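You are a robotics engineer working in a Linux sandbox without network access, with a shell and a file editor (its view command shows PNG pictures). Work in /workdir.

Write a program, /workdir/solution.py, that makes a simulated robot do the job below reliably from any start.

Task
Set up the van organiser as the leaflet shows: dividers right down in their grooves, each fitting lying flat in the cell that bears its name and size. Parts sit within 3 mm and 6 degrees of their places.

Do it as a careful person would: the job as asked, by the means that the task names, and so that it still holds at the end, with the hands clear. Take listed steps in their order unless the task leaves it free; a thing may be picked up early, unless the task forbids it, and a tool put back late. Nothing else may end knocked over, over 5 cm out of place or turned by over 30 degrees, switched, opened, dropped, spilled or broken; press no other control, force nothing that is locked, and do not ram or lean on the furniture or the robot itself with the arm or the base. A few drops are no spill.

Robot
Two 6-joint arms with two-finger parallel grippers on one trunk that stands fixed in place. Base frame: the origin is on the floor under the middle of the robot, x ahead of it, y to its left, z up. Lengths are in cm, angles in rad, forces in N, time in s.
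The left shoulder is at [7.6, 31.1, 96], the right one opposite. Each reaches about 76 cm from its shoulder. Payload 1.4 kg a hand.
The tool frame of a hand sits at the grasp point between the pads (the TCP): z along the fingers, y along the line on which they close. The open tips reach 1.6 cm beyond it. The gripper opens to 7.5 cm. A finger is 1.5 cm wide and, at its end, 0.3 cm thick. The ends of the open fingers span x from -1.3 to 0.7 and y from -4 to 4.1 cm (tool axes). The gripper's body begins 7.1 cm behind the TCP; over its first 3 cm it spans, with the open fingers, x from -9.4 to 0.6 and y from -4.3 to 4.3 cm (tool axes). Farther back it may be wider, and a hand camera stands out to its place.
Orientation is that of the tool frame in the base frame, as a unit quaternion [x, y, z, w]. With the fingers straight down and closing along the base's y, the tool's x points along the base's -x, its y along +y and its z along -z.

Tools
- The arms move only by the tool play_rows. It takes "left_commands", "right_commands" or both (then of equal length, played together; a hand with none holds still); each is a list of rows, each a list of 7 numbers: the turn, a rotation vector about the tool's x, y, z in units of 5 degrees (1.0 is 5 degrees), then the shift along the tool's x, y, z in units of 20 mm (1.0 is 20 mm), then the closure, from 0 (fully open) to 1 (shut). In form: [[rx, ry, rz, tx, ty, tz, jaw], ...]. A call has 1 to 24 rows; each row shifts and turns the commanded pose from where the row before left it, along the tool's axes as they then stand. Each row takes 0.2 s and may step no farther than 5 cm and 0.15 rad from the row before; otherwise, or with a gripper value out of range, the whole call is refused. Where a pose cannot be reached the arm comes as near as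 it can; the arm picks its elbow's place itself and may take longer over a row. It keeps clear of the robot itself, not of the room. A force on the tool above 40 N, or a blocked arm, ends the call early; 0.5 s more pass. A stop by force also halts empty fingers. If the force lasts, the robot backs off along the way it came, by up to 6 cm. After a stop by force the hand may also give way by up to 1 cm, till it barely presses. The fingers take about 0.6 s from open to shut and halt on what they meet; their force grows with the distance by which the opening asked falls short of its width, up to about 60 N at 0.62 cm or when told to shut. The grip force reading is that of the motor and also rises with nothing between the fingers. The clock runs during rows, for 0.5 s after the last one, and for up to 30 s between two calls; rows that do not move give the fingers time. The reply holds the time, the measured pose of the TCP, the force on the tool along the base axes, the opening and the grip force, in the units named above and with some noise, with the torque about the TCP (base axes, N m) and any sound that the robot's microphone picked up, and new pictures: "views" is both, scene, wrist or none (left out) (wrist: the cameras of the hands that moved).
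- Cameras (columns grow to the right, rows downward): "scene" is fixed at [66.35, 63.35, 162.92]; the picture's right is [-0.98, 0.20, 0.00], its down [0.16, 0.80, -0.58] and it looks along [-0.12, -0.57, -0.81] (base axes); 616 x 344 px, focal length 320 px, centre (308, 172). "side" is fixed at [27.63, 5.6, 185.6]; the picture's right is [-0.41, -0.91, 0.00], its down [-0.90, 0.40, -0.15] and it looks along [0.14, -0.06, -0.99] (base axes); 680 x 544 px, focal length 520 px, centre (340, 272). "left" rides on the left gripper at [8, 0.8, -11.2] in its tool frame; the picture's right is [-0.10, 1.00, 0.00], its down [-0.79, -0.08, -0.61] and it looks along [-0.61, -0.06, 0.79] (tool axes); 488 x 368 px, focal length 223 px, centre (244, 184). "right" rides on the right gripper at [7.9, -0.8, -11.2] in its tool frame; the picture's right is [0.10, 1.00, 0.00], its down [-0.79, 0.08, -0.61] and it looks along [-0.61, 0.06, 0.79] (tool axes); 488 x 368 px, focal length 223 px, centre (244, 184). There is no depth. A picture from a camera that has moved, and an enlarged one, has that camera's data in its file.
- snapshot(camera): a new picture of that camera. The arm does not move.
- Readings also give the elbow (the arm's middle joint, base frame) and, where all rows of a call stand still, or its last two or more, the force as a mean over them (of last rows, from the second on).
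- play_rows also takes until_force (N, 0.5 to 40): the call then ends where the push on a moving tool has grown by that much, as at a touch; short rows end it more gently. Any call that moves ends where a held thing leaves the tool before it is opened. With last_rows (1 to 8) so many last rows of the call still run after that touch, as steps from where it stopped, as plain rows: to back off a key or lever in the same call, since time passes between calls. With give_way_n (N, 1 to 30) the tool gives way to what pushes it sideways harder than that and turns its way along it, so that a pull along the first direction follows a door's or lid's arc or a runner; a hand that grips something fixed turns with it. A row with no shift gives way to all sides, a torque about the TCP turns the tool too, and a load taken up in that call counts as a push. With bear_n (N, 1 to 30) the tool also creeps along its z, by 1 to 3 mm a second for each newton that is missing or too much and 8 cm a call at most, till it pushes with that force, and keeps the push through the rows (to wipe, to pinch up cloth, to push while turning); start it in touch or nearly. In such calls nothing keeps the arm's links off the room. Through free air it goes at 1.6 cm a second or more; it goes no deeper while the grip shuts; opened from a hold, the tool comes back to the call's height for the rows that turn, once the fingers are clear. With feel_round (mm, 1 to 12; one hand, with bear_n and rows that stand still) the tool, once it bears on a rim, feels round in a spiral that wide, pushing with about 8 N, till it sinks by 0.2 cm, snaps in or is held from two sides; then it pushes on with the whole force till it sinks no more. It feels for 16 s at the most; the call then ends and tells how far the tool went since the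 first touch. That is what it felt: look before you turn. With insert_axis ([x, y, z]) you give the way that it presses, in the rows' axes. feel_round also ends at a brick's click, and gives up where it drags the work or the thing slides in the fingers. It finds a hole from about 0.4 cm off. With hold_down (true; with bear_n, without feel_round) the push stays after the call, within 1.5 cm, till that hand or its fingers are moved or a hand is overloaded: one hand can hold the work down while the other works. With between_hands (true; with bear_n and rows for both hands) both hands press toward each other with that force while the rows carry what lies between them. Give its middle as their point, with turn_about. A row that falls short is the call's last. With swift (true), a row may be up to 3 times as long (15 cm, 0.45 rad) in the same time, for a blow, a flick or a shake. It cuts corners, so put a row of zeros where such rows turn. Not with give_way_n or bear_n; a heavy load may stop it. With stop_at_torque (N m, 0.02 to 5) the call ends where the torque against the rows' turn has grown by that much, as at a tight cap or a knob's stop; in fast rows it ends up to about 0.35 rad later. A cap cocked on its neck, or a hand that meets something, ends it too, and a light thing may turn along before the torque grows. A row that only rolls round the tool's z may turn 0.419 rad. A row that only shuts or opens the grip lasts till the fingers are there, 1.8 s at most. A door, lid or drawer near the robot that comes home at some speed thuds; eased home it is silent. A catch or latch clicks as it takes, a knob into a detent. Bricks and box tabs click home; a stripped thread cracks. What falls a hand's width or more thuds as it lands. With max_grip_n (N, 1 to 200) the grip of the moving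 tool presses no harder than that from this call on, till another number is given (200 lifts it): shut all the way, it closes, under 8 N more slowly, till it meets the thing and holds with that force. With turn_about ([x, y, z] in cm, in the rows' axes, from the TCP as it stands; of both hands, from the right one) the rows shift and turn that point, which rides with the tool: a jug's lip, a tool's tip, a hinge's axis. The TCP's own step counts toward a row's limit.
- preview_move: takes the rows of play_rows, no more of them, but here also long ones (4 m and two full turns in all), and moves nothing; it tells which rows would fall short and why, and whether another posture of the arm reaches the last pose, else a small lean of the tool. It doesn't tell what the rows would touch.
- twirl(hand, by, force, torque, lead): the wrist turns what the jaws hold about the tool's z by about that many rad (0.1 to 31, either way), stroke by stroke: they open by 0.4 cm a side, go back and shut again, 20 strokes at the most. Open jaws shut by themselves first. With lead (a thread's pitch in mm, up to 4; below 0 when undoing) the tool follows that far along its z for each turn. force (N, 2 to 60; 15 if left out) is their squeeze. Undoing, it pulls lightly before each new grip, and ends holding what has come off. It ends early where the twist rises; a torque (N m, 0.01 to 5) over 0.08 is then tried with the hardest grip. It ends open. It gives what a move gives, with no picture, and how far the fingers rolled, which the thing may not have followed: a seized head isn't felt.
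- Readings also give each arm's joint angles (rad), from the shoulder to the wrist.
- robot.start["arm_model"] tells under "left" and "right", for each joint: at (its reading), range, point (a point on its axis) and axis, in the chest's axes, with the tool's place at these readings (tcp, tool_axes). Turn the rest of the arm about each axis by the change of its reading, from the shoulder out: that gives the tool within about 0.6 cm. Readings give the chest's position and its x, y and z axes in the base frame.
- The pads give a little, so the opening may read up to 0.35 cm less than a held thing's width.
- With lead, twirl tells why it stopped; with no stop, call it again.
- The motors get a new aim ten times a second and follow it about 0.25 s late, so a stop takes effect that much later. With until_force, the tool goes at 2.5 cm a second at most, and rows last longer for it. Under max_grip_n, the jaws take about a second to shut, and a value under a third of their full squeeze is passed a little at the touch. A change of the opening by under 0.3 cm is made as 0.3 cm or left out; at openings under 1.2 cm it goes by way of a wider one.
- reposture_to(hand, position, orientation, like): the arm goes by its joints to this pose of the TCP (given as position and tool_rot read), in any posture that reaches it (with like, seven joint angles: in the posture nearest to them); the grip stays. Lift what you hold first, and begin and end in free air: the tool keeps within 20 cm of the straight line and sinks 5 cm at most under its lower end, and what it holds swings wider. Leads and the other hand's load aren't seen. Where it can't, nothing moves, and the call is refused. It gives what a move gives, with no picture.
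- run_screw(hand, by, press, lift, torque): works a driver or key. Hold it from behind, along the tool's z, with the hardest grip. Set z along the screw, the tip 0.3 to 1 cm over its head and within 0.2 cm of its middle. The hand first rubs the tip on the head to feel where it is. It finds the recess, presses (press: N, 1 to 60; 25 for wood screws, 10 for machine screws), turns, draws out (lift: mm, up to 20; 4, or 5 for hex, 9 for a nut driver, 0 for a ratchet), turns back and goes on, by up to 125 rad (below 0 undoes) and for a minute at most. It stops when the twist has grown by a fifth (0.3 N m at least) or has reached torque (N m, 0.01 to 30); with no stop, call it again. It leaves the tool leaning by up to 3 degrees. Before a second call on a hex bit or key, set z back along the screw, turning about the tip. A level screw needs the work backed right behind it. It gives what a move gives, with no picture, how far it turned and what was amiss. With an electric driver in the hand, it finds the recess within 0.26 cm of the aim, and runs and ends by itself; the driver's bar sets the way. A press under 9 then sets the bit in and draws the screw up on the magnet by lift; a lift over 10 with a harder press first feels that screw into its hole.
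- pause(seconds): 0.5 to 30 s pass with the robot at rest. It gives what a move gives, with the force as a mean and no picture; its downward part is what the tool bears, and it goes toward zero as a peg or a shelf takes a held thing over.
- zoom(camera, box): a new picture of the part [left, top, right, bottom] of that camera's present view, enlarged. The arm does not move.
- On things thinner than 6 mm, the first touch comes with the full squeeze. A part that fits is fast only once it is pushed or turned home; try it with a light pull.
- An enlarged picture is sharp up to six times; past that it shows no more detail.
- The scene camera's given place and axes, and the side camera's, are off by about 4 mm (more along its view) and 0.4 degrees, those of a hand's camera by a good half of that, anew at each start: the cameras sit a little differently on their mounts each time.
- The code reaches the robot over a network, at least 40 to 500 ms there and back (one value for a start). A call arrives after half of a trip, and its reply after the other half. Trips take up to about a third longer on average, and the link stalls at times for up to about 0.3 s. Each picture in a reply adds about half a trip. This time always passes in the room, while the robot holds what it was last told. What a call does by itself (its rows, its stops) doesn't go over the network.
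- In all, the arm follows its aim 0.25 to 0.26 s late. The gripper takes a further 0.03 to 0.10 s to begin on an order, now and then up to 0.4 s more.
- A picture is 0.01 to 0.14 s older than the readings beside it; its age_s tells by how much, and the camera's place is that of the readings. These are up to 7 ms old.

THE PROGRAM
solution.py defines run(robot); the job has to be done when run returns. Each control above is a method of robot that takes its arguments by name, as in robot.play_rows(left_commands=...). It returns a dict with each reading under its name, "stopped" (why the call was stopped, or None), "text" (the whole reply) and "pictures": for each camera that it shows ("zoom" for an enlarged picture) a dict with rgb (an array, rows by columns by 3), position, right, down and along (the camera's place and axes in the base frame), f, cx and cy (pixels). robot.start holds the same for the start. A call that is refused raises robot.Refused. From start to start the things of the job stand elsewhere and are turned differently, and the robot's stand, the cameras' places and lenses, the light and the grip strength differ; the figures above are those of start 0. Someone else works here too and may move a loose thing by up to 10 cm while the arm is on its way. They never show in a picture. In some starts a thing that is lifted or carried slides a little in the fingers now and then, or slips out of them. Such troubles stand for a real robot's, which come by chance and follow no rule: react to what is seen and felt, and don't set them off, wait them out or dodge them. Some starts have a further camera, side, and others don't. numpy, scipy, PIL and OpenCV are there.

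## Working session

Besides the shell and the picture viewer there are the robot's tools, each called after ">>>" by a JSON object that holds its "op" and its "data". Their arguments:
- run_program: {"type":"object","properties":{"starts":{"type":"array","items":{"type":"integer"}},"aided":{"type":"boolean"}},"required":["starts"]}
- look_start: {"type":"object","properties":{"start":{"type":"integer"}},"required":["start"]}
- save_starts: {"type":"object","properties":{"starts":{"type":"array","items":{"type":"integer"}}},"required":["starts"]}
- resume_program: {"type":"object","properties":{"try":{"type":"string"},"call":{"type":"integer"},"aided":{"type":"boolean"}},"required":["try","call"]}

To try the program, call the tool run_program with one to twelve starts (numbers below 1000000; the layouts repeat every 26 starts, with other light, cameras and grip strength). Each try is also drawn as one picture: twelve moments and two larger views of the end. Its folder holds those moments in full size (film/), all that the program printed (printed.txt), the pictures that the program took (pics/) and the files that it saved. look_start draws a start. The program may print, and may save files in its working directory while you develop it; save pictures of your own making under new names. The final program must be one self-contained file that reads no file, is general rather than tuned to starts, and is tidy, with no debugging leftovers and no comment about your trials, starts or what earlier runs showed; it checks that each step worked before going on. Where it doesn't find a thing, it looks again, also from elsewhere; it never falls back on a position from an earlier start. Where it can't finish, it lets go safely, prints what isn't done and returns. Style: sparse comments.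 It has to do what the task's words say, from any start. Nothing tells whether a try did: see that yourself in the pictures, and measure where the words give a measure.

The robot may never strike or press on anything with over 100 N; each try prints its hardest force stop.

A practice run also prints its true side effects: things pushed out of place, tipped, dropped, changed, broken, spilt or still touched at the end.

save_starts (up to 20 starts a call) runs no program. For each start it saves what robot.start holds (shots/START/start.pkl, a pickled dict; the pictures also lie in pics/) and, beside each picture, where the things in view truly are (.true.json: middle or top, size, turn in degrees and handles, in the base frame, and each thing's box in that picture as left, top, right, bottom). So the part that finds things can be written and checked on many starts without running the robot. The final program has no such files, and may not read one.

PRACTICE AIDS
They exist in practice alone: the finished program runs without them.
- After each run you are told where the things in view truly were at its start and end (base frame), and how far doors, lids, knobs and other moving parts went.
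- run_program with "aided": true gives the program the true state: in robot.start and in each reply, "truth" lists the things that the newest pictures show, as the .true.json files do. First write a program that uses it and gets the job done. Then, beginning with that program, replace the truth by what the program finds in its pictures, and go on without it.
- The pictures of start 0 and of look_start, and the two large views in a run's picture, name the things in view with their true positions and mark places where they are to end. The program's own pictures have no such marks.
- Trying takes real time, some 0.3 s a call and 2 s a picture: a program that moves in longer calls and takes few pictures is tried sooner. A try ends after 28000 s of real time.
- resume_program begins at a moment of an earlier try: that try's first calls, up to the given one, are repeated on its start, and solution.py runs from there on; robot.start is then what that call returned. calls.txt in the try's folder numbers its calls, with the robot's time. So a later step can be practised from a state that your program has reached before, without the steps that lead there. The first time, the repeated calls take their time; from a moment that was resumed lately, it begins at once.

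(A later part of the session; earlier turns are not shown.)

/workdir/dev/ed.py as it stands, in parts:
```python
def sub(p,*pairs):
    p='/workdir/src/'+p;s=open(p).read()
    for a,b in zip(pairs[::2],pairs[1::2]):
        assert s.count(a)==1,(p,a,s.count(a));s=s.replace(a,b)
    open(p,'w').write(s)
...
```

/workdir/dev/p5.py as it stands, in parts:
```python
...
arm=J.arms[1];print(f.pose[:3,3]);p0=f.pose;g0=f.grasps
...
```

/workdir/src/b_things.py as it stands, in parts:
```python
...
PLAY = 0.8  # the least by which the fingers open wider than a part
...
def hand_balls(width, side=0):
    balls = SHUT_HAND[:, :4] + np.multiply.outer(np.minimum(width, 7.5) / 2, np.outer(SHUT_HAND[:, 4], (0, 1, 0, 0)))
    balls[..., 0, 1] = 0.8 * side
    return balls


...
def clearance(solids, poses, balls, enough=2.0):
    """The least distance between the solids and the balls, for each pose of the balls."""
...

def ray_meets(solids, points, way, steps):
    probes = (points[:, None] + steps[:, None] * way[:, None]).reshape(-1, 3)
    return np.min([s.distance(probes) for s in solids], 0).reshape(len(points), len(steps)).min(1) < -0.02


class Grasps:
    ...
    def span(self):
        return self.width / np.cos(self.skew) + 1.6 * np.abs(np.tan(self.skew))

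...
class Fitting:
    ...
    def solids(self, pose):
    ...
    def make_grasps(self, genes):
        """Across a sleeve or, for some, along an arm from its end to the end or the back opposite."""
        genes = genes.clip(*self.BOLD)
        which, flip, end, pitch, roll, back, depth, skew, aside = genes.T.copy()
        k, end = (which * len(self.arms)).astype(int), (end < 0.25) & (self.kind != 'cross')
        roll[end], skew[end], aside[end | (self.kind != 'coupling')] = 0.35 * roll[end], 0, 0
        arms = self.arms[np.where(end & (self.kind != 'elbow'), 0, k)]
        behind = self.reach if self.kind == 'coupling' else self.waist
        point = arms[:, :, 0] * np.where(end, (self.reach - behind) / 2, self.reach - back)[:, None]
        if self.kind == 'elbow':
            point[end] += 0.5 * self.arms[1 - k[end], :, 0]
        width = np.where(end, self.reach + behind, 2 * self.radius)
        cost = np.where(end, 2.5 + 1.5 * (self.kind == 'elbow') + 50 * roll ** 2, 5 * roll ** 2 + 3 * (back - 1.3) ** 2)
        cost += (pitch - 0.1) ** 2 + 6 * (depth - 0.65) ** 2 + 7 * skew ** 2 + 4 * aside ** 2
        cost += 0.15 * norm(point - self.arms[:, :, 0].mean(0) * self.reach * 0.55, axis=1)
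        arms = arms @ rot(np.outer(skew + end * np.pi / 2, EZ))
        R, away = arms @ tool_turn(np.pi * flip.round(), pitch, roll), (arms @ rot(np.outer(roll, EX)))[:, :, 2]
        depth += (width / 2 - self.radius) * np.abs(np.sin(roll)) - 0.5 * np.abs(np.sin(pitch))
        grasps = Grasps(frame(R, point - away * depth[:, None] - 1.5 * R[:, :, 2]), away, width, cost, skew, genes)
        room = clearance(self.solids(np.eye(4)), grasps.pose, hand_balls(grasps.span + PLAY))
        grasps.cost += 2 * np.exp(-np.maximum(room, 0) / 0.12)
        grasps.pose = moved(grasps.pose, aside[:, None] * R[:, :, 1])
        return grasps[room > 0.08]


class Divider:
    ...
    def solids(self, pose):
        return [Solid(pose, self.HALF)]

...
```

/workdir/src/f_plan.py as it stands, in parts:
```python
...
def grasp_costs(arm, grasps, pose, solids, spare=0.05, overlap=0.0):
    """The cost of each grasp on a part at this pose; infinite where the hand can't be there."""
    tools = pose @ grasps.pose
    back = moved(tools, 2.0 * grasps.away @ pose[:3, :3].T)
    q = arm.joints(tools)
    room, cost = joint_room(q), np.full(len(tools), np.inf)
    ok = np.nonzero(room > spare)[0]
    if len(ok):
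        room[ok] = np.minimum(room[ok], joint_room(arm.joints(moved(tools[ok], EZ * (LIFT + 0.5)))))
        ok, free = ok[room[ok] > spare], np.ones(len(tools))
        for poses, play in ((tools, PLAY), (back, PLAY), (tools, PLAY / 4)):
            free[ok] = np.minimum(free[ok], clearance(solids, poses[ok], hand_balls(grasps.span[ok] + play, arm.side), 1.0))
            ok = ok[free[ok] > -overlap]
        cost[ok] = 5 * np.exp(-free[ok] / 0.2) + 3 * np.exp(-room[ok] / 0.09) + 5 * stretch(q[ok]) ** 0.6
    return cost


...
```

```bash
cd /workdir/dev && cat p5.py p1.py; ls; ls ../runs | tail -20; free -m; df -h /workdir | tail -1; /usr/bin/time -v python3 p5.py 13 "elbow 15" 021_start13 2>&1 | tail -40 | grep -v "^\s*\(Page\|Swaps\|File\|Socket\|Signals\|Volunt\|Involunt\|Average\|Major\|Minor\)"
```

```text
from p1 import *
from r1 import sights
J=make(int(sys.argv[1]));f=[p for p in J.fittings if p.name==sys.argv[2]][0]
S=sights(sys.argv[3])
for arm in J.arms:
    s=[x for x in S if x['name']==arm.name and x['firm']]
    M=Calibration(arm.side,s[0]['base0'],s[0]['mount0'])
    M.sights=[(x['q'],x['lean'],x['pose'],x['cov']+np.diag([.1]*3+[.002]*3)**2) for x in s[:-1]]
    for _ in range(4): M.learn(s[-1]['q'],s[-1]['lean'],s[-1]['pose'],s[-1]['cov']);M.sights.pop()
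    M.local=None;arm.model=M
for p in J.parts[:J.parts.index(f)]: p.pose=p.target
rng=np.random.default_rng(1)
arm=J.arms[1];print(f.pose[:3,3]);p0=f.pose;g0=f.grasps
for d in (0,.3):
    f.pose=moved(p0,[d,-d/2,0]);f.grasps=g0;t=time.time();add_grasps(J.arms,f,J.solids(f),rng);g=f.grasps
    c=g.cost+grasp_costs(arm,g,f.pose,J.solids(f));print(np.isfinite(c).sum(),time.time()-t)
    for i in cheapest(c,6):
        T=f.pose@g.pose[i];print(round(c[i],1),round(g.cost[i],1),arm.joints(T),T[:3,2],'tip',apply(g.pose[i],1.5*EZ[None])[0],g.width[i].round(1),g.skew[i].round(2),clearance(J.solids(f),T[None],hand_balls(g.span[i]+PLAY,-1)))
import sys,time; sys.path[:0]=['/workdir/src','/workdir/dev']
from dbgtool import *
from h_job import *
from common import load,tray_xy,truth
def from_truth(f,t,o):
    c=np.array(t['centre'])-o;yaw=rad(t['yaw'])+{'tee':np.pi/2,'elbow':np.pi/2}.get(f.kind,0);R=rot(EZ*yaw)
    if 35>t['tilt']>3 and not (f.kind=='coupling' and (c[2]<0 or c[0]<13)) and c[2]>.2:
        d=c[:2]-np.clip(c[:2],BOARD[0,:2]+3,BOARD[1,:2]-3);d=unit(np.r_[d,0])
        if f.kind=='coupling': d=R[:,0]*np.sign(R[:,0]@d+1e-9)
        R=rot(np.cross(EZ,d)*rad(t['tilt']))@R
    return frame(R,c-R@f.middle)
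class R: pass
def make(st):
    r=R();r.start=load(st);o=tray_xy(st);J=Job(r)
    for a in J.arms: a.model.base0=inv(flat(*o))
    J.fixed[-1]=Solid.upright(TRUNK).placed(inv(flat(*o)))
    J.leaflet=leaflet_solids(flat(19,0,-1.2))
    for f in J.fittings: f.pose=from_truth(f,[t for t in truth(st) if t['name']==('large ' if f.size==22 else 'small ')+f.kind][0],o)
    for d,y in zip(J.dividers,RACK_Y): d.pose=flat(RACK_X,y,1.8)
    return J
if __name__=='__main__':
    J=make(22);f=J.fittings[5];print(f.name,f.pose.round(2))
    for p in J.parts[:11]: p.pose=p.target
    arm=J.arms[1];g=f.grasps;tools=f.pose@g.pose;q=arm.joints(tools);room=joint_room(q)
    free=clearance(J.solids(f),tools,hand_balls(g.width+PLAY,arm.side),1.0)
    for i in np.argsort(-np.where(free>0,room,-9))[:8]: print(round(room[i],3),round(free[i],2),q[i],tools[i][:3,2],g.width[i].round(1),g.cost[i].round(1))
    print()
    for i in np.argsort(-room)[:8]: print(round(room[i],3),round(free[i],2),q[i],tools[i][:3,2],g.width[i].round(1),g.cost[i].round(1))
    print(J.arms[1].reply['arm_model']['right'] if 'arm_model' in J.arms[1].reply else '')
__pycache__
aik.py
ba.py
build.py
cal.pkl
cal1.py
cal2.pkl
cal2.py
cal3.py
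common.py
data.py
ed.py
ex.py
h1.py
inject_off.py
kin.py
log.txt
mont.py
ns.py
p1.py
p2.py
p3.py
p4.py
p5.py
p6.py
p7.py
prof.py
q1.py
q2.py
q3.py
q4.py
r1.py
r2.py
r3.py
r4.py
rig.py
s1.py
t1.py
t10.py
t11.py
t2.py
t3.py
t4.py
t5.py
t6.py
t7.py
t8.py
t9.py
trayfit0.py
u1.py
u2.py
vis0.py
wrap.py
021_start13
021_start21
021_start22
021_start23
021_start25
021_start8
022_start23
023_start23
024_start22
025_start22
026_start0
026_start11
026_start2
026_start39
026_start4
026_start48
026_start49
026_start5
026_start6
026_start9
               total        used        free      shared  buff/cache   available
Mem:            3984         384        3496          13         375        3600
Swap:              0           0           0
/dev/vda        252G   14G   68G  17% /
bash: line 209: /usr/bin/time: No such file or directory
```

```bash
cd /workdir/dev && cat >> p5.py <<'E'
import resource;print('peak MB',resource.getrusage(resource.RUSAGE_SELF).ru_maxrss/1024)
E
python3 p5.py 13 "elbow 15" 021_start13; cat ../src/dbgtool.py
```

```text
[ 17.6  -34.63  -0.2 ]
134 3.4800379276275635
10.9 8.0 [-0.13  1.41  0.72  0.2   1.29 -0.1 ] [ 0.76  0.17 -0.62] tip [ 0.01 -2.01  0.15] 1.9 -0.9 [0.26]
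10.9 8.0 [-0.13  1.41  0.71  0.21  1.28 -0.1 ] [ 0.76  0.18 -0.62] tip [ 0.01 -2.04  0.15] 1.9 -0.9 [0.26]
10.9 8.0 [-0.13  1.41  0.71  0.21  1.28 -0.1 ] [ 0.76  0.18 -0.62] tip [ 0.01 -2.04  0.15] 1.9 -0.9 [0.26]
11.0 8.4 [-0.13  1.4   0.73  0.19  1.28 -0.1 ] [ 0.77  0.17 -0.62] tip [ 0.01 -2.11  0.24] 1.9 -0.9 [0.28]
11.0 8.1 [-0.13  1.41  0.7   0.21  1.29 -0.1 ] [ 0.76  0.17 -0.63] tip [ 0.01 -2.01  0.16] 1.9 -0.9 [0.26]
11.1 8.3 [-0.13  1.41  0.72  0.2   1.28 -0.1 ] [ 0.76  0.18 -0.62] tip [ 0.02 -2.14  0.24] 1.9 -0.9 [0.28]
121 3.249502420425415
10.5 7.6 [-0.13  1.42  0.69  0.22  1.29 -0.11] [ 0.76  0.16 -0.62] tip [ 0.01 -2.37  0.15] 1.9 -0.9 [0.29]
10.5 7.6 [-0.13  1.42  0.69  0.22  1.29 -0.11] [ 0.76  0.16 -0.62] tip [ 0.01 -2.37  0.15] 1.9 -0.9 [0.29]
10.5 7.6 [-0.13  1.42  0.69  0.22  1.29 -0.11] [ 0.76  0.16 -0.62] tip [ 0.01 -2.37  0.15] 1.9 -0.9 [0.29]
10.6 7.9 [-0.14  1.42  0.68  0.23  1.28 -0.11] [ 0.76  0.17 -0.62] tip [ 0.01 -2.44  0.2 ] 1.9 -0.9 [0.35]
10.6 7.9 [-0.14  1.42  0.68  0.23  1.28 -0.11] [ 0.76  0.17 -0.62] tip [ 0.01 -2.44  0.2 ] 1.9 -0.9 [0.35]
10.6 7.8 [-0.14  1.43  0.67  0.23  1.28 -0.11] [ 0.76  0.17 -0.62] tip [ 0.01 -2.43  0.2 ] 1.9 -0.9 [0.36]
peak MB 984.4765625
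import pickle, numpy as np, builtins
from PIL import Image
np.set_printoptions(precision=2,suppress=True,linewidth=200)
_f=None
def dbg(*a):
    global _f
    if _f is None: _f=open('log.txt','a')
    print(*[round(float(x),3) if isinstance(x,(float,np.floating)) else x for x in a],file=_f,flush=True)
def dump(*a):
    with open('dump.pkl','ab') as f: pickle.dump(a,f)
def loads(run):
    out=[]
    with open(f'/workdir/runs/{run}/dump.pkl','rb') as f:
        while True:
            try: out.append(pickle.load(f))
            except EOFError: return out
builtins.dbg=dbg;builtins.dump=dump
```

```bash
cd /workdir && cat src/d_view.py
```

```text
from c_arm import *  #DEV

# ---------------------------------------------------------------- pictures

def sample(image, uv):
    """Interpolated values of an image at any array of pixel places."""
    places = (np.clip(uv, -9, 9000).reshape(-1, 2) - 0.5).astype(np.float32)
    padded = np.r_[places, np.zeros((1000 - len(places) % 1000, 2), np.float32)].reshape(-1, 1000, 2)
    values = cv2.remap(image, padded, None, cv2.INTER_LINEAR, borderMode=cv2.BORDER_REPLICATE)
    return values.reshape(-1, *image.shape[2:])[:len(places)].reshape(uv.shape[:-1] + image.shape[2:])


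def paint(mask, uv, value=1):
    hull = cv2.convexHull(np.round(np.clip(uv - 0.5, -4000, 4000) * 8).astype(np.int32))
    cv2.fillConvexPoly(mask, hull, value, shift=3)


class View:
    """A picture, the pose of its camera and the pixels that the robot's own hand covers."""

    def __init__(self, picture, pose, mount=None, width=0.0, tray=np.eye(4)):
        self.rgb = picture['rgb'].astype(np.float32)
        self.f, self.centre = picture['f'], np.array([picture['cx'], picture['cy']])
        self.size = np.array(self.rgb.shape[1::-1])
        self.pose, self.mount, self.tray = pose, mount, tray
        self.screens = []  # solids that are in the way in this view alone
        self.covered = np.zeros(self.rgb.shape[:2], np.float32)
        if mount is not None:
            for side in (1, -1):
                corners = finger_corners(width, side)
                for part in zip(corners, corners[1:]):
                    paint(self.covered, self.project(np.vstack(part), mount))
            body = np.array(list(itertools.product((-10, 1.6), (-5.5, 5.5), (-6.6, -9))))
            paint(self.covered, self.project(body, mount))
            self.covered[int(max(0, self.centre[1] + 0.42 * self.f)):] = 1
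            grow = int(self.f * 0.015) * 2 + 1
            self.covered = cv2.dilate(self.covered, np.ones((grow, grow)))

    @property
    def eye(self):
        return self.pose[:3, 3]

    def project(self, points, pose=None):
        local = apply(inv(self.pose if pose is None else pose), points)
        return local[..., :2] / np.maximum(local[..., 2:], 0.5) * self.f + self.centre

    def shows(self, points, border=3):
        uv = self.project(points)
        inside = ((uv > border) & (uv < self.size - border)).all(-1) & ((points - self.eye) @ self.pose[:3, 2] > 2)
        return inside & (sample(self.covered, uv) < 0.1)

    def rays(self):
        u, v = np.meshgrid(*[(np.arange(n) + 0.5 - c) / self.f for n, c in zip(self.size, self.centre)])
        return np.stack([u, v, 0 * u + 1], -1) @ self.pose[:3, :3].T

    def ground(self, z):
        """Where each pixel's ray meets the level z."""
        return self.eye[:2] + self.rays[..., :2] * (z - self.eye[2]) / np.minimum(self.rays[..., 2:], -1e-3)

    def tint(self):
        """Log of red and of blue over green."""
        level = np.log(cv2.GaussianBlur(self.rgb, (0, 0), max(0.6, self.f / 600)) + 2)
        return level[..., ::2] - level[..., 1:2]

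    def grounds(self):
        """For wood, table and tray: how far each pixel lies outside it, and its tint there in this light."""
        top, foot, rim = self.ground(0), self.ground(TABLE[1, 2]), self.ground(RIM)
        outer = np.outer((-1, 1), (HALF_X, HALF_Y))
        tray = np.minimum(*[box_distance((xy - self.tray[:2, 3]) @ self.tray[:2, :2], outer) for xy in (top, rim)])
        board = np.minimum(box_distance(top, BOARD[:, :2]), box_distance(foot, BOARD[:, :2]))
        outside = np.maximum(board, -tray), np.maximum(-board, box_distance(foot, BENCH)), tray
        few = np.s_[2::4, 2::4]
        tint, behind = self.tint[few], (foot[few][..., 0] > 16) & (np.abs(foot[few][..., 1]) < 36)
        zones = [(d[few] < -0.4) & (self.covered[few] < 0.1) for d in outside]
        usual = np.array([[0.16, -0.29], [-0.1, -0.14], [-0.19, 0.24]])
        pure = [tint[zone & ~behind & (norm(tint - c, axis=-1) < 0.16)] for zone, c in zip(zones, usual)]
        share = np.array([len(p) / behind.size for p in pure])
        found = np.array([np.median(p, 0) if len(p) else c for p, c in zip(pure, usual)])
        cast = (share * [1, 1, 0.2]) @ (found - usual) / (share @ [1, 1, 0.2] + 0.005)
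        blur = 0.4 * self.f / max(self.eye[2], 5)
        tints = []
        for zone, c, near in zip(zones, np.where(share[:, None] > 0.04, found, usual + cast), (0.06, 0.045, 0.12)):
            local = c
            for _ in range(4):
                w = np.float32(zone & (norm(tint - local, axis=-1) < near))[..., None]
                total = cv2.GaussianBlur(np.dstack([w * tint, w]), (0, 0), blur)
                wide = ((w * tint).sum((0, 1)) + 30 * c) / (w.sum() + 30)
                local = (total[..., :2] + 0.02 * wide) / (total[..., 2:] + 0.02)
            tints.append(cv2.resize(np.float32(local), tuple(map(int, self.size))))
        return outside, tints

    def grey(self):
        """From 1 where a pixel is grey to -1 where it is the ground that should be there; 0 where that is unknown."""
        outside, (wood, green, blue) = self.grounds
        unlike = [((self.tint - wood) @ [-0.4, 0.92] - 0.06) / 0.04,
                  ((self.tint - green) @ [0.93, 0.36] - 0.045) / 0.03,
                  ((self.tint - blue) @ [0.5, -0.87] - 0.17) / 0.08]
        grey = np.min([np.where(d < 0.5, u, 1) for d, u in zip(outside, unlike)], 0)
        grey = np.minimum(grey, (self.tint[..., 1] - wood[..., 1] + 0.15) / 0.05).clip(-1, 1)
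        known = (box_distance(self.ground(TABLE[1, 2]), BENCH) < -0.3) & (self.covered < 0.1)
        return np.float32(grey * known)

    def yellow(self):
        """From 1 where a pixel has the dividers' colour to -1 where it hasn't; 0 where the hand covers it."""
        yellow = np.minimum(-0.75 - self.tint[..., 1], self.tint[..., 0] - 0.05) / 0.1
        return np.float32(yellow.clip(-1, 1) * (self.covered < 0.1))

    def blueness(self):
        rgb = cv2.GaussianBlur(self.rgb, (0, 0), 0.7)
        blue = rgb[..., 2] - rgb[..., 0] > 0.2 * rgb[..., 2] + 3
        return 2 * cv2.morphologyEx(blue.astype(np.float32), cv2.MORPH_CLOSE, np.ones((3, 3))) - 1


def hidden_by(solids, points, eye, margin=0.04):
    """Whether the box round any of the solids hides each point."""
    if not solids:
        return np.zeros(len(points), bool)
    back, half = inv(np.array([s.pose for s in solids])), np.array([s.half for s in solids])[:, None] + margin
    start = apply(back, points)
    way = apply(back, eye[None]) - start
    way = np.where(np.abs(way) < 1e-9, 1e-9, way)
    a, b = (-half - start) / way, (half - start) / way
    enter, leave = np.minimum(a, b).max(-1), np.maximum(a, b).min(-1)
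    return ((leave > enter) & (leave > 0) & (enter < 1)).any(0)


def profiles(image, uv, normal, steps, length=1.5):
    """Pixel values along each normal, averaged along the edge."""
    along = normal[:, ::-1] * [1, -1]
    return sample(image, uv[:, None, None] + steps[:, None, None] * normal[:, None, None]
                  + np.linspace(-length, length, 4)[:, None] * along[:, None, None]).mean(2)


def best_peak(response, gate, steps, reach):
    """The place and the strength of the best peak near the middle of each row."""
    inner = response[:, 1:-1]
    peaks = (inner >= response[:, :-2]) & (inner > response[:, 2:])
    score = np.where(peaks, gate[:, 1:-1], 0) * np.exp(-0.5 * (steps[1:-1] / reach) ** 2)
    i, k = np.arange(len(score)), score.argmax(1) + 1
    a, b, c = response[i, k - 1], response[i, k], response[i, k + 1]
    return steps[k] + (steps[1] - steps[0]) * np.clip((a - c) / (2 * (a - 2 * b + c) - 1e-9), -1, 1), score.max(1)


# ---------------------------------------------------------------- the tray in a picture

def tray_lines():
    """Points on the printed outlines (kind 0), the rim (1) and the foot (2), with direction and outward side."""
    rows = []

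    def add(a, b, kind, out=(0, 0, 0)):
        a, b = np.array(a, float), np.array(b, float)
        count = int(norm(b - a) / (0.5 if kind else 0.35))
        rows.extend(np.r_[a + (b - a) * (i + 0.5) / count, unit(b - a), out, kind] for i in range(count))

    for row, (y, half), s in itertools.product((1, -1), CELLS.values(), (1, -1)):
        x, y, z = row * ROW, row * y, FLOOR + 0.02
        add((x + s * 3.974, y - half + 0.35, z), (x + s * 3.974, y + half - 0.35, z), 0)
        add((x - 3.62, y + s * half, z), (x + 3.62, y + s * half, z), 0)
    for s, (z, kind) in itertools.product((1, -1), ((RIM - 0.015, 1), (0.04, 2))):
        add((s * HALF_X, -HALF_Y, z), (s * HALF_X, HALF_Y, z), kind, (s, 0, 0))
        add((-HALF_X, s * HALF_Y, z), (HALF_X, s * HALF_Y, z), kind, (0, s, 0))
    rows = np.array(rows)
    return rows[:, :3], rows[:, 3:6], rows[:, 6:9], rows[:, 9]


TRAY_POINTS, TRAY_ALONG, TRAY_OUT, TRAY_KIND = tray_lines()


def tray_outline(eye):
    facing = dot(unit(eye - TRAY_POINTS), TRAY_OUT)
    return ((TRAY_KIND == 1) & (facing < -0.02)) | ((TRAY_KIND == 2) & (facing > 0.02))


def rough_tray(views, middle):
    """The pose of the best blue rectangle at the height of that point and within reach of it."""
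    x, y = np.meshgrid(middle[0] + np.arange(-45, 45, 0.5), middle[1] + np.arange(-65, 65, 0.5), indexing='ij')
    points = np.stack([x, y, 0 * x + middle[2] + RIM / 2], -1)
    seen = [v.shows(points) * (1 if v.mount is None else 0.3) for v in views]
    blue = sum(w * sample(v.blueness(), v.project(points)) for v, w in zip(views, seen)) / (sum(seen) + 0.1)
    best = (-1, None)
    for yaw in rad(np.arange(-44, 45, 2)):
        u, v = np.meshgrid(*[np.arange(-28, 28.1, 0.5)] * 2, indexing='ij')
        out = box_distance(np.stack([u, v], -1) @ rot(EZ * yaw)[:2, :2], np.outer((-1, 1), (HALF_X, HALF_Y)))
        kernel = np.where(out < 0, 1.0, -1.0 * (out < 5))
        match = cv2.filter2D(blue, -1, kernel / np.abs(kernel).sum(), borderType=cv2.BORDER_CONSTANT)
        i = np.unravel_index(match.argmax(), match.shape)
        if match[i] > best[0]:
            best = match[i], flat(x[i], y[i], middle[2], yaw)
    return best[1]


def search_tray(view, start, rng):
    """A pose of the camera, some centimetres and degrees from start, from which the tray's outline fits roughly."""
    blue = cv2.GaussianBlur(view.blueness() * (1 - view.covered), (0, 0), 2)
    blue[[0, -1]], blue[:, [0, -1]] = 0, 0
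    edge = tray_outline(start[:3, 3])
    points = np.r_[(TRAY_POINTS - 0.7 * TRAY_OUT)[edge], (TRAY_POINTS + 0.7 * TRAY_OUT)[edge]]
    sign = np.repeat([1, -1], edge.sum())
    spread = np.r_[1.2, 1.2, 1.0, 0.07, 0.07, 0.07]
    mean, covariance = np.zeros(6), np.diag(spread ** 2)
    for _ in range(10):
        guesses = rng.multivariate_normal(mean, covariance, 1000)
        score = sample(blue, view.project(points, start @ twist(guesses))) @ sign
        elite = guesses[np.argsort(1.5 * dot(guesses, guesses / spread ** 2) - score)[:80]]
        mean, covariance = elite.mean(0), np.cov(elite.T) * 1.4
    return start @ twist(mean)


class TrayFit(collections.namedtuple('TrayFit', 'pose covariance met printed all_met all_lines', defaults=(None, 0, 0, 0, 0))):
    """A pose of the camera, and how many points of the printed lines, and of all lines, were met and in view."""

    @property
    def score(self):
        return 3 * self.met - 2 * self.printed + 0.5 * (2 * self.all_met - self.all_lines)

    @property
    def good(self):
        return self.met > max(30, 0.68 * self.printed) and self.all_met > 0.65 * self.all_lines

    @property
    def firm(self):
        return self.met > max(90, 0.82 * self.printed)

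    @property
    def missing(self):
        return self.all_lines > 100 and self.all_met < (0.55 if self.printed > 120 else 0.2) * self.all_lines


def fit_tray(view, start, solids):
    """Refines a pose of the camera on the tray's lines."""
    bright = view.rgb @ np.float32([0.7, 0.3, 0])
    warm = view.rgb @ np.float32([1, 0, -1])
    view.pose = start
    for reach in (7, 4, 2, 2):
        use = np.where(TRAY_KIND == 0, ~hidden_by(TRAY[:-1], TRAY_POINTS, view.eye, 0.15), tray_outline(view.eye))
        use &= view.shows(TRAY_POINTS, 4) & ~hidden_by(solids, TRAY_POINTS + 0.05 * EZ, view.eye, 0.15)
        use &= unit(view.eye - TRAY_POINTS)[:, 2] > np.where(TRAY_KIND == 0, 0.42, 0.15)
        if use.sum() < 40:
            return TrayFit(start)
        points, printed = TRAY_POINTS[use], TRAY_KIND[use] == 0
        uv = view.project(points)
        normal = unit(view.project(points + 0.01 * TRAY_ALONG[use]) - uv)[:, ::-1] * [-1, 1]
        normal *= np.where(dot(view.project(points + 0.01 * TRAY_OUT[use]) - uv, normal) < 0, -1, 1)[:, None]
        w = int(max(3, round(0.24 * view.f / np.median(norm(points - view.eye, axis=1)))))
        steps = np.arange(-2 * reach - w - 1, 2 * reach + w + 2) * 0.5
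        a = gaussian_filter1d(profiles(bright, uv, normal, steps), w / 3)
        b = gaussian_filter1d(profiles(warm, uv, normal, steps), 1.2)
        rise = b[:, w + 2:len(steps) - w + 2] - b[:, w - 2:len(steps) - w - 2]
        line = a[:, w:-w] - (a[:, :-2 * w] + a[:, 2 * w:]) / 2
        gate = a[:, w:-w] - np.maximum(a[:, :-2 * w], a[:, 2 * w:])
        shift, strength = best_peak(np.where(printed[:, None], line, rise), np.where(printed[:, None], gate, rise),
                                    steps[w:-w], reach)
        found = uv + shift[:, None] * normal
        for _ in range(4):
            local = apply(inv(view.pose), points)
            miss = dot(found - view.project(points), normal)
            g = view.f / local[:, 2:] * np.c_[normal, -dot(normal, local[:, :2]) / local[:, 2]]
            J = np.c_[-g, np.cross(g, local)]
            weight = (strength > 8) * np.where(printed, 1, 0.5) / (1 + (miss / (0.2 * reach)) ** 2) ** 2
            H = J.T @ (J * weight[:, None]) + np.diag([1, 1, 1, 300, 300, 300])
            view.pose = view.pose @ twist(np.linalg.solve(H, J.T @ (weight * miss)))
    met = (strength > 8) & (np.abs(miss) < 0.5)
    covariance = 0.6 * np.linalg.inv(H) + np.diag([0.01] * 3 + [0.0005] * 3) ** 2
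    return TrayFit(view.pose, covariance, met[printed].sum(), printed.sum(), met.sum(), len(met))


def best_tray_fit(view, solids, rng, search):
    """The printed lines come in pairs, so a fit that leaves many out is also tried one line further, and from afar."""
    guess = view.pose
    best = first = fit_tray(view, guess, solids)
    for shift in (1.47, -1.47, 0, 0, 0):
        doubtful = best.met < 0.88 * best.printed and best.printed > (30 if shift else 80)
        if doubtful or (not shift and not best.good and (search or first.missing)):
            start = moved(first.pose, shift * EY) if shift else search_tray(view, guess, rng)
            fit = fit_tray(view, start, solids)
            if fit.good and (fit.score > best.score + 15 or not best.good) and (fit.firm or search or shift):
                best = fit
    return best
```

```bash
cd /workdir && cat src/e_find.py
```

```text
from d_view import *  #DEV

# ---------------------------------------------------------------- finding things

CELL = 0.25
MAP_X, MAP_Y = np.meshgrid(np.arange(-26, 40, CELL), np.arange(-60, 54, CELL), indexing='ij')


def ground_height(x, y):
    xy = np.stack([x, y], -1)
    board = TABLE[1, 2] * np.clip(box_distance(xy, BOARD[:, :2]) / 3 + 0.3, 0, 1)
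    return np.where((np.abs(x) < HALF_X) & (np.abs(y) < HALF_Y), FLOOR, board)


def from_above(views, images, z):
    """The images' mean on the map, at height z; near and steep views count most."""
    points = np.stack([MAP_X, MAP_Y, 0 * MAP_X + z], -1)
    total, count = 0, 0
    for view, image in zip(views, images):
        way = view.eye - points
        value = sample(image, view.project(points))
        weight = view.shows(points) * (value != 0) * (unit(way)[..., 2] ** 2 * 30 / norm(way, axis=-1)) ** 2
        total, count = total + weight * value, count + weight
    return np.float32(total / (count + 0.01))


def stencil(solids, size):
    """The solids round the origin, seen from above on the map's grid."""
    x, y = np.meshgrid(*[np.arange(-size, size + 0.01, CELL)] * 2, indexing='ij')
    points = np.c_[x.ravel(), y.ravel(), 0 * x.ravel()]
    return np.min([s.distance(points) for s in solids], 0).reshape(x.shape)


def best_match(image, kernels):
    """For each cell of the map, the best response to any of the kernels, and which that is."""
    responses = np.array([cv2.filter2D(image, -1, k * CELL ** 2, borderType=cv2.BORDER_CONSTANT) for k in kernels])
    return responses.max(0), responses.argmax(0)


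def find_leaflet(views):
    """The pose of the middle of the leaflet's front foot, or None."""
    image = from_above(views, [v.grey for v in views], TABLE[1, 2])
    yaws, kernels = rad(np.arange(-16, 17, 1.0)), []
    for yaw in yaws:
        u, v = np.meshgrid(np.arange(-11, 11.01, CELL), np.arange(-26, 26.01, CELL), indexing='ij')
        d = box_distance(np.stack([u, v], -1) @ rot(EZ * yaw)[:2, :2], np.array([[0, -21.5], [30, 21.5]]))
        kernels.append(np.where(d < 0, 1.0, -1.0) * (np.abs(d) < 1.2) * (u * np.cos(yaw) + v * np.sin(yaw) < 4))
    score, which = best_match(image, kernels)
    i = np.unravel_index(np.where(MAP_X > BOARD[1, 0], score, -1).argmax(), score.shape)
    dbg('leaflet', score[i], MAP_X[i], MAP_Y[i], np.degrees(yaws[which[i]]))  #DBG
    return flat(MAP_X[i], MAP_Y[i], TABLE[1, 2], yaws[which[i]]) if score[i] > 40 else None


def leaflet_solids(foot):
    lean = rad(20)
    face = foot @ frame(rot(EY * lean)) @ flat(1.2, 0, 15.5)
    return [Solid(face, (1.5, 21.9, 16)), Solid(foot @ flat(13, 0, 5), (9, 21.9, 5))]


def silhouette(view, solids):
    mask = np.zeros(view.covered.shape, np.float32)
    for solid in solids:
        points = solid.outline()
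        depth = (points - view.eye) @ view.pose[:3, 2] - 3
        front, back = points[depth > 0], points[depth <= 0]
        share = depth[depth > 0, None] / (depth[depth > 0, None] - depth[depth <= 0])
        if len(front):
            cut = front[:, None] + share[..., None] * (back - front[:, None])
            paint(mask, view.project(np.r_[front, cut.reshape(-1, 3)]))
    return mask


def edges_in_view(view, edges, others):
    points, along, out, kind = edges
    use = view.shows(points)
    near = [s for s in others if s.bounds[1, 2] > points[:, 2].min() and box_distance(points.mean(0), s.bounds) < 14]
    use &= ~hidden_by(near + view.screens, points, view.eye)
    points, uv = points[use], view.project(points[use])
    normal = unit(view.project(points + 0.01 * along[use]) - uv)[:, ::-1] * [-1, 1]
    normal *= np.where(dot(view.project(points + 0.01 * out[use]) - uv, normal) < 0, -1, 1)[:, None]
    return points, uv, normal, kind[use]


def by_colour(view, part, uv, normal, kind, reach):
    """Where along each normal the part's colour ends, in pixels, and how sure that is."""
    steps = np.linspace(-reach, reach, 25)
    total = np.cumsum(profiles(part.colour(view), uv, normal, steps, 1.0), 1) / 12
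    top = total.max(1)
    sure = np.minimum(top, top - total[:, -1]).clip(0, 0.3) / 0.3
    return steps[total.argmax(1)] + reach / 24, (kind == 0) * sure


def by_contrast(view, part, uv, normal, kind, reach):
    """Where along each normal the sharpest edge or dark line lies, in pixels, and how sure that is."""
    steps = np.arange(-int(2 * reach) - 5, int(2 * reach) + 6) * 0.5
    level = gaussian_filter1d(np.log(profiles(view.rgb, uv, normal, steps, 3.0) + 8), 1.3, axis=1)
    bright = level.mean(-1)
    step = level[:, 6:-2] - level[:, 2:-6]
    step = np.abs(step.mean(-1)) + 1.5 * norm(step - step.mean(-1, keepdims=True), axis=-1)
    line = (bright[:, :-8] + bright[:, 8:]) / 2 - bright[:, 4:-4]
    dark = np.minimum(bright[:, :-8], bright[:, 8:]) - bright[:, 4:-4]
    is_line = (kind == 2)[:, None]
    shift, strength = best_peak(np.where(is_line, line, step), np.where(is_line, 2 * dark, step), steps[4:-4], reach)
    return shift, (strength / 0.1).clip(0, 1) ** 2


def by_hue(view, part, uv, normal, kind, reach):
    """Where along each normal the yellow falls off, in pixels, and how sure that is."""
    steps = np.arange(-int(2 * reach) - 5, int(2 * reach) + 6) * 0.5
    rgb = gaussian_filter1d(profiles(view.rgb, uv, normal, steps, 1.5), 1.3, axis=1)
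    level = rgb @ [0.15, 0.5, -1] / (rgb.mean((1, 2))[:, None] + 20)
    bright = np.log(rgb[..., :2].sum(-1) + 10)
    fall = np.where(kind[:, None] == 0, level[:, 2:-6] - level[:, 6:-2], np.abs(bright[:, 2:-6] - bright[:, 6:-2]))
    inside = np.maximum(*[sample(view.yellow, uv[:, None] + (steps[4:-4, None] - d) * normal[:, None]) for d in (1, 2)])
    shift, strength = best_peak(fall, fall * (inside > -0.9), steps[4:-4], reach)
    return shift, (strength / 0.12).clip(0, 1) ** 2


def fit_part(part, pose, views, others, stages, spread, axes=np.eye(4)):
    """Moves a part's pose till its edges meet those in the views. Returns it and the share of the edges met.

    stages are pairs of a way to find edges and how far it looks.
    spread is the doubt of the pose given, along and about the axes, which ride with the part.
    """
    def misfit(view, local, found, normal, sure, scale):
        seen = apply(inv(view.pose) @ held, local)
        g = view.f / scale / seen[:, 2:] * np.c_[normal, -dot(normal, seen[:, :2]) / seen[:, 2]]
        g = g @ view.pose[:3, :3].T @ held[:3, :3]
        miss = dot(found - view.project(apply(held, local)), normal) / scale
        return np.c_[g, np.cross(local, g)], miss, sure, 0 * miss + 0.3 / scale

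    start, back, share = pose @ axes, inv(axes), 0.0
    held = start
    for measure, reach in stages:
        sights = []
        for view in views:
            points, uv, normal, kind = edges_in_view(view, part.edges(held @ back, view.eye), others)
            if len(points) >= 12:
                scale = view.f / ((points - view.eye) @ view.pose[:3, 2]).mean()
                shift, sure = measure(view, part, uv, normal, kind, max(reach * scale, 1.5))
                sights.append((view, apply(inv(held), points), uv + shift[:, None] * normal, normal, sure, scale))
        if not sights:
            return held @ back, 0.0
        for _ in range(4):
            J, miss, sure, blur = map(np.concatenate, zip(*[misfit(*sight) for sight in sights]))
            weight = sure / (1 + (miss / (0.4 * reach)) ** 2) ** 2 / (0.6 * reach + blur) ** 2
            H = J.T @ (J * weight[:, None]) + np.diag(1 / spread ** 2)
            held = held @ twist(np.linalg.solve(H, J.T @ (weight * miss) - untwist(inv(start) @ held) / spread ** 2))
        share = (sure * (np.abs(miss) < 0.35 * reach)).sum() / max(len(miss), 25)
    pose = held @ back
    return pose, (share + yellowness(pose, views, others)) / 2 if part.kind == 'divider' else share


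def yellowness(pose, views, others):
    """The share of a divider's top edge, or of its face, that has its colour."""
    top = np.linspace([-4.3, 0, 1.8], [4.3, 0, 1.8], 20)
    shares = []
    for view, points in itertools.product(views, (apply(pose, top), apply(pose, Divider.points))):
        seen = view.shows(points) & ~hidden_by(others + view.screens, points, view.eye)
        shares.append((seen & (sample(view.yellow, view.project(points)) > -0.5)).sum() / max(seen.sum(), 8))
    return np.reshape(shares, (-1, 2)).max(1).mean()


def bevels_below(pose, views):
    """Whether more is missing of the two corners at a divider's -z than of those at its +z."""
    inward, total = np.arange(-0.25, 0.9, 0.02), 0
    for view, x, z in itertools.product(views, (1, -1), (1, -1)):
        u, v = np.meshgrid(x * (Divider.HALF[0] - inward), z * (Divider.HALF[2] - inward))
        points = apply(pose, np.stack([u, 0 * u, v], -1))
        patch = (sample(view.yellow, view.project(points)) + 1) / 2
        if view.shows(points).all() and patch[-12:, -12:].mean() > 0.8 and patch[:4, :4].mean() < 0.2:
            total -= z * np.clip((np.outer(patch[:, -12:].mean(1), patch[-12:].mean(0)) - patch).sum() * 0.02 ** 2, 0, 0.04) - z * 0.015
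    dbg('    bevels', total)  #DBG
    return total > 0


def best_fit(fits):
    return max(fits, key=lambda fit: fit[1])


ROUGH = [(by_colour, reach) for reach in (1.1, 1.0, 0.8, 0.6, 0.5)]
FINE = [(by_contrast, reach) for reach in (0.35, 0.3, 0.2, 0.15, 0.1)]
YELLOW = [(by_hue, reach) for reach in (1.0, 0.7, 0.5, 0.3, 0.2, 0.12, 0.1)]
SLID = np.array([1.5, 1.5, 0.03, 0.02, 0.02, 0.4])
LYING = np.array([0.5, 0.5, 0.005, 0.001, 0.001, 0.1])
NUDGED = np.array([0.6, 0.6, 0.06, 0.02, 0.02, 0.15])
LOOSE = np.array([1.5, 1.5, 0.4, 0.2, 0.2, 0.4])
GRIPPED = np.array([0.3, 0.1, 0.3, 0.05, 0.15, 0.04])
SWUNG = np.array([1.2, 0.2, 1.2, 0.1, 0.6, 0.1])
TOPPLED = np.array([0.5, 0.8, 0.8, 0.15, 0.15, 0.15])
EDGE_ON = np.array([0.08, 0.4, 0.08, 0.03, 0.008, 0.03])
FACE_ON = np.array([0.4, 0.02, 0.4, 0.005, 0.08, 0.005])
IN_PLANE = np.array([1.0, 0.02, 1.0, 0.005, 0.25, 0.003])


def cover(part, pose, views, others):
    """The share of the part's outline that has its colour, less the share that hasn't, and how well it was seen."""
    total, count = 0, 1e-6
    solids = part.solids(pose)
    near = [s for s in others if s.bounds[1, 2] > pose[2, 3] and box_distance(pose[:3, 3], s.bounds) < 12]
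    for view in views:
        mask = silhouette(view, solids)
        way = view.eye - pose[:3, 3]
        front = [s for s in near if dot(np.clip(pose[:3, 3], *s.bounds)[:2] - pose[:2, 3], way[:2]) > 0]
        image = part.colour(view) * (1 - silhouette(view, front))
        uv = view.project(np.vstack([s.outline() for s in solids]))
        seen = (mask * (image != 0)).sum() / (mask.sum() + 1)
        weight = (seen * ((uv > 0) & (uv < view.size)).all(1).mean()) ** 6 * unit(way)[2] ** 2 * (30 / norm(way)) ** 2
        total, count = total + weight * (mask * image).sum() / (seen * mask.sum() + 1), count + weight
    return total / count, count


def find_fittings(parts, views, others):
    """Poses for those of the parts that show in the views and are none of the other solids."""
    thin = [np.ones((int(0.45 * v.f / v.eye[2]) + 1,) * 2) for v in views]
    standing = [s for s in others if s.bounds[1, 2] > 0.6]
    images = [cv2.morphologyEx(v.grey, cv2.MORPH_OPEN, k) * (1 - silhouette(v, standing)) for v, k in zip(views, thin)]
    ground = ground_height(MAP_X, MAP_Y)
    image = from_above(views, images, ground + 1.1) - 0.1
    yaws = rad(np.arange(0, 360, 12))
    matches = []
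    for part in parts:
        shapes = [stencil(part.solids(flat(0, 0, 0, yaw) @ flat(*-part.middle)), 5.5) for yaw in yaws]
        matches.append(best_match(image, [np.float32(d < -0.1) for d in shapes]))
    peak = np.max([score / area(part) ** 0.5 for part, (score, _) in zip(parts, matches)], 0)
    spots, scores, taken = [], [], []
    while len(spots) < len(parts) + 4 and peak.max() > 0.4:
        i = np.unravel_index(peak.argmax(), peak.shape)
        apart = np.hypot(MAP_X - MAP_X[i], MAP_Y - MAP_Y[i])
        near = best_views(views, np.array([MAP_X[i], MAP_Y[i], 1.0]), 3)
        poses, worth = [], []
        for part, (score, which) in zip(parts, matches):
            j = np.unravel_index(np.where(apart < 2.6, score, -99).argmax(), score.shape)
            pose = flat(MAP_X[j], MAP_Y[j], ground[j] + part.radius, yaws[which[j]]) @ flat(*-part.middle)
            share = 0
            if score[j] / area(part) ** 0.5 > 0.55 * peak[i]:
                fits = [fit_part(part, pose, [v], standing, ROUGH, SLID)[0] for v in near]
                covers = np.array([cover(part, p, [v], standing) for p, v in zip(fits, near)]).reshape(-1, 2)
                share = covers[:, 0] @ covers[:, 1] / (covers[:, 1].sum() + 0.003)
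                pose = fits[covers[:, 1].argmax()] if fits else pose
            poses.append(pose)
            worth.append((share - 0.05) * area(part))
        k = np.argmax(worth)
        middle = apply(poses[k], parts[k].middle[None])[0]
        if clearance(taken, poses[k][None], parts[k].balls)[0] > -1.2:
            taken += parts[k].solids(poses[k])
            spots.append((middle, poses))
            scores.append(worth)
        cells = np.c_[MAP_X[apart < 9], MAP_Y[apart < 9], 0 * apart[apart < 9] + middle[2]]
        peak[apart < 9] *= np.min([s.distance(cells) for s in parts[k].solids(poses[k])], 0) > 1.2
        peak[apart < 3] = 0
    scores = np.reshape(scores, (-1, len(parts)))
    dbg('spots', np.c_[np.reshape([m for m, _ in spots], (-1, 3)), scores].round(1))  #DBG
    return {parts[k]: spots[i][1][k] for i, k in zip(*linear_sum_assignment(-scores.clip(0))) if scores[i, k] > 0}


def best_views(views, point, count):
    ring = point + 4.0 * radial(np.arange(8) * np.pi / 4)[0]
    worth = np.array([v.shows(ring).mean() ** 4 * unit(v.eye - point)[2] ** 2 / norm(v.eye - point) ** 2 for v in views])
    return [views[i] for i in np.argsort(-worth)[:count] if worth[i] > 0.1 * worth.max()]


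def refine(part, pose, view, others, tray):
    """The exact pose of a fitting that lies about there, perhaps aslant, and the share of its edges that were met."""
    def fit(start, stages=ROUGH[2:] + FINE, spread=LOOSE):
        return fit_part(part, start, [view], others, stages, spread)

    best = fit(pose)
    middle = apply(pose, part.middle[None])[0]
    for axis in radial(np.arange(6) * np.pi / 3)[0]:
        if best[1] < 0.78:
            tilted = frame(rot(axis * 0.35), middle + 0.3 * EZ * (middle[2] < 0.7)) @ flat(*-middle) @ pose
            beside = laid_flat(part, moved(pose, 1.3 * axis), tray)
            best = best_fit([best, fit(tilted), fit(beside, ROUGH[1:] + FINE, SLID)])
    best = best_fit([best, fit(best[0], FINE)])
    level = laid_flat(part, best[0], tray)
    if abs(level[2, 3] - best[0][2, 3]) < 0.5 and gap(level, part.upright(best[0]))[1] < 0.08:
        lying = fit(level, FINE, LYING)
        return lying if lying[1] > best[1] - 0.08 else best
    return best


def laid_flat(part, pose, tray):
    """The pose of a fitting that lies flat on whatever is under it."""
    pose = part.upright(pose)
    middle = apply(pose, part.middle[None])[0]
    height = TABLE[1, 2] * (box_distance(middle[:2], BOARD[:, :2]) > 0)
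    if (np.abs(apply(inv(tray), middle[None])[0, :2]) < (HALF_X, HALF_Y)).all():
        height = FLOOR
    return flat(*middle[:2], height + part.radius, np.arctan2(pose[1, 0], pose[0, 0])) @ flat(*-part.middle)


def find_stray(part, views, alike, others, rng):
    """The pose of a part that may lie anyhow, or None. alike are the solids that might be taken for it."""
    def evidence(points):
        shown = np.array([view.shows(points) for view in views])
        values = np.array([sample(image, view.project(points)) for view, image in zip(views, images)])
        return np.float32((shown * values).sum(0) / (shown.sum(0) + 1))

    def score(poses):
        cells = np.round((apply(poses, part.points - part.middle) - corner) / 0.25).astype(int)
        return volume[tuple(np.clip(cells, 0, np.array(volume.shape) - 1).T)].mean(0)

    images = []
    for view in views:
        thin = np.ones((int(0.4 * view.f / view.eye[2]) + 1,) * 2)
        image = cv2.morphologyEx(part.colour(view), cv2.MORPH_OPEN, thin) if part.kind != 'divider' else part.colour(view)
        image = np.maximum(image, 0.7 * silhouette(view, [s for s in others if s.bounds[1, 2] > 0.6]) - 1)
        images.append(np.where(cv2.dilate(silhouette(view, alike), thin) > 0, np.minimum(image, 0), image))
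    x, y, z = np.meshgrid(MAP_X[::2, 0], MAP_Y[0, ::2], np.arange(-1, 7.1, 0.6), indexing='ij')
    rough = gaussian_filter(evidence(np.stack([x, y, z], -1)).clip(0) ** 2, (3, 3, 1.5), mode='constant')
    best = 0.25, None
    for _ in range(4):
        i = np.unravel_index(rough.argmax(), rough.shape)
        peak = np.array([x[i], y[i], z[i]])
        rough[np.hypot(x - x[i], y - y[i]) < 5] = 0
        corner = np.r_[peak[:2] - 8, -1.75]
        cells = corner + np.moveaxis(np.indices((65, 65, 52)), 0, -1) * 0.25
        near = [s for s in others if box_distance(peak, s.bounds) < 9]
        inside = np.min([s.distance(cells.reshape(-1, 3)) for s in near], 0).reshape(cells.shape[:3]) < -0.15
        volume = gaussian_filter(np.where(inside, -1, evidence(cells)), 0.6)
        poses = frame(Rotation.from_quat(rng.normal(size=(20000, 4))).as_matrix(), peak + rng.normal(0, 1.2, (20000, 3)))
        poses = poses[np.argsort(-score(poses))[:240]]
        for size in np.geomspace(0.7, 0.08, 14):
            steps = twist(rng.normal(0, size, (16, len(poses), 6)) * [1, 1, 1, 0.3, 0.3, 0.3] * (np.arange(16) > 0)[:, None, None])
            scores = score((poses @ steps).reshape(-1, 4, 4)).reshape(16, -1)
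            poses = (poses @ steps[scores.argmax(0), np.arange(len(poses))])[np.argsort(-scores.max(0))[:int(0.8 * len(poses))]]
        dbg('    stray', part.name, peak, scores.max(), poses[0, :3, 3])  #DBG
        if scores.max() > best[0]:
            best = scores.max(), part.upright(poses[0] @ flat(*-part.middle))
    return best[1]


def area(part):
    return 2 * part.radius * (len(part.arms) * part.reach - (len(part.arms) - 2) * part.radius)
```

```bash
cd /workdir/dev && cat ed.py && python3 - <<'E'
from ed import *
sub('b_things.py','''def ray_meets(solids''','''def hand_clearance(solids, tools, widths, side=0, enough=2.0):
    """The same for the hand, at each of many poses and openings."""
    batches = [np.s_[i:i + 1000] for i in range(0, len(tools), 1000)]
    return np.concatenate([[]] + [clearance(solids, tools[i], hand_balls(widths[i], side), enough) for i in batches])


def ray_meets(solids''',
'room = clearance(self.solids(np.eye(4)), grasps.pose, hand_balls(grasps.span + PLAY))','room = hand_clearance(self.solids(np.eye(4)), grasps.pose, grasps.span + PLAY)')
sub('f_plan.py','clearance(solids, poses[ok], hand_balls(grasps.span[ok] + play, arm.side), 1.0))','hand_clearance(solids, poses[ok], grasps.span[ok] + play, arm.side, 1.0))')
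E
python3 p5.py 13 "elbow 15" 021_start13; time python3 p2.py 3 7 12 2>&1 | tail -50
```

```text
def sub(p,*pairs):
    p='/workdir/src/'+p;s=open(p).read()
    for a,b in zip(pairs[::2],pairs[1::2]):
        assert s.count(a)==1,(p,a,s.count(a));s=s.replace(a,b)
    open(p,'w').write(s)
def cut(p,a,b,new):
    p='/workdir/src/'+p;s=open(p).read();i=s.index(a);j=s.index(b,i+1) if b else len(s)
    open(p,'w').write(s[:i]+new+s[j:])
[ 17.6  -34.63  -0.2 ]
134 3.30275297164917
10.9 8.0 [-0.13  1.41  0.72  0.2   1.29 -0.1 ] [ 0.76  0.17 -0.62] tip [ 0.01 -2.01  0.15] 1.9 -0.9 [0.26]
10.9 8.0 [-0.13  1.41  0.71  0.21  1.28 -0.1 ] [ 0.76  0.18 -0.62] tip [ 0.01 -2.04  0.15] 1.9 -0.9 [0.26]
10.9 8.0 [-0.13  1.41  0.71  0.21  1.28 -0.1 ] [ 0.76  0.18 -0.62] tip [ 0.01 -2.04  0.15] 1.9 -0.9 [0.26]
11.0 8.4 [-0.13  1.4   0.73  0.19  1.28 -0.1 ] [ 0.77  0.17 -0.62] tip [ 0.01 -2.11  0.24] 1.9 -0.9 [0.28]
11.0 8.1 [-0.13  1.41  0.7   0.21  1.29 -0.1 ] [ 0.76  0.17 -0.63] tip [ 0.01 -2.01  0.16] 1.9 -0.9 [0.26]
11.1 8.3 [-0.13  1.41  0.72  0.2   1.28 -0.1 ] [ 0.76  0.18 -0.62] tip [ 0.02 -2.14  0.24] 1.9 -0.9 [0.28]
121 3.414107084274292
10.5 7.6 [-0.13  1.42  0.69  0.22  1.29 -0.11] [ 0.76  0.16 -0.62] tip [ 0.01 -2.37  0.15] 1.9 -0.9 [0.29]
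10.5 7.6 [-0.13  1.42  0.69  0.22  1.29 -0.11] [ 0.76  0.16 -0.62] tip [ 0.01 -2.37  0.15] 1.9 -0.9 [0.29]
10.5 7.6 [-0.13  1.42  0.69  0.22  1.29 -0.11] [ 0.76  0.16 -0.62] tip [ 0.01 -2.37  0.15] 1.9 -0.9 [0.29]
10.6 7.9 [-0.14  1.42  0.68  0.23  1.28 -0.11] [ 0.76  0.17 -0.62] tip [ 0.01 -2.44  0.2 ] 1.9 -0.9 [0.35]
10.6 7.9 [-0.14  1.42  0.68  0.23  1.28 -0.11] [ 0.76  0.17 -0.62] tip [ 0.01 -2.44  0.2 ] 1.9 -0.9 [0.35]
10.6 7.8 [-0.14  1.43  0.67  0.23  1.28 -0.11] [ 0.76  0.17 -0.62] tip [ 0.01 -2.43  0.2 ] 1.9 -0.9 [0.36]
peak MB 171.1640625
3 [51.  2.] cr2:R9 te2:R5L3 el2:L5R2 co2:R2 cr1:R2 te1:R7L2 el1:R6L2 co1:L2 9
7 [56.  2.] cr2:L5L2 te2:L5L3 el2:L8R5 co2:R2 cr1:R2 te1:R5 el1:R5 co1:L9L3 8
12 [ 51. -13.] cr2:R2 te2:R2 el2:L4R2 co2:R2 cr1:R2 te1:R3 el1:R2 co1:L5 4
real	0m30.952s
user	0m28.267s
sys	0m2.684s
```

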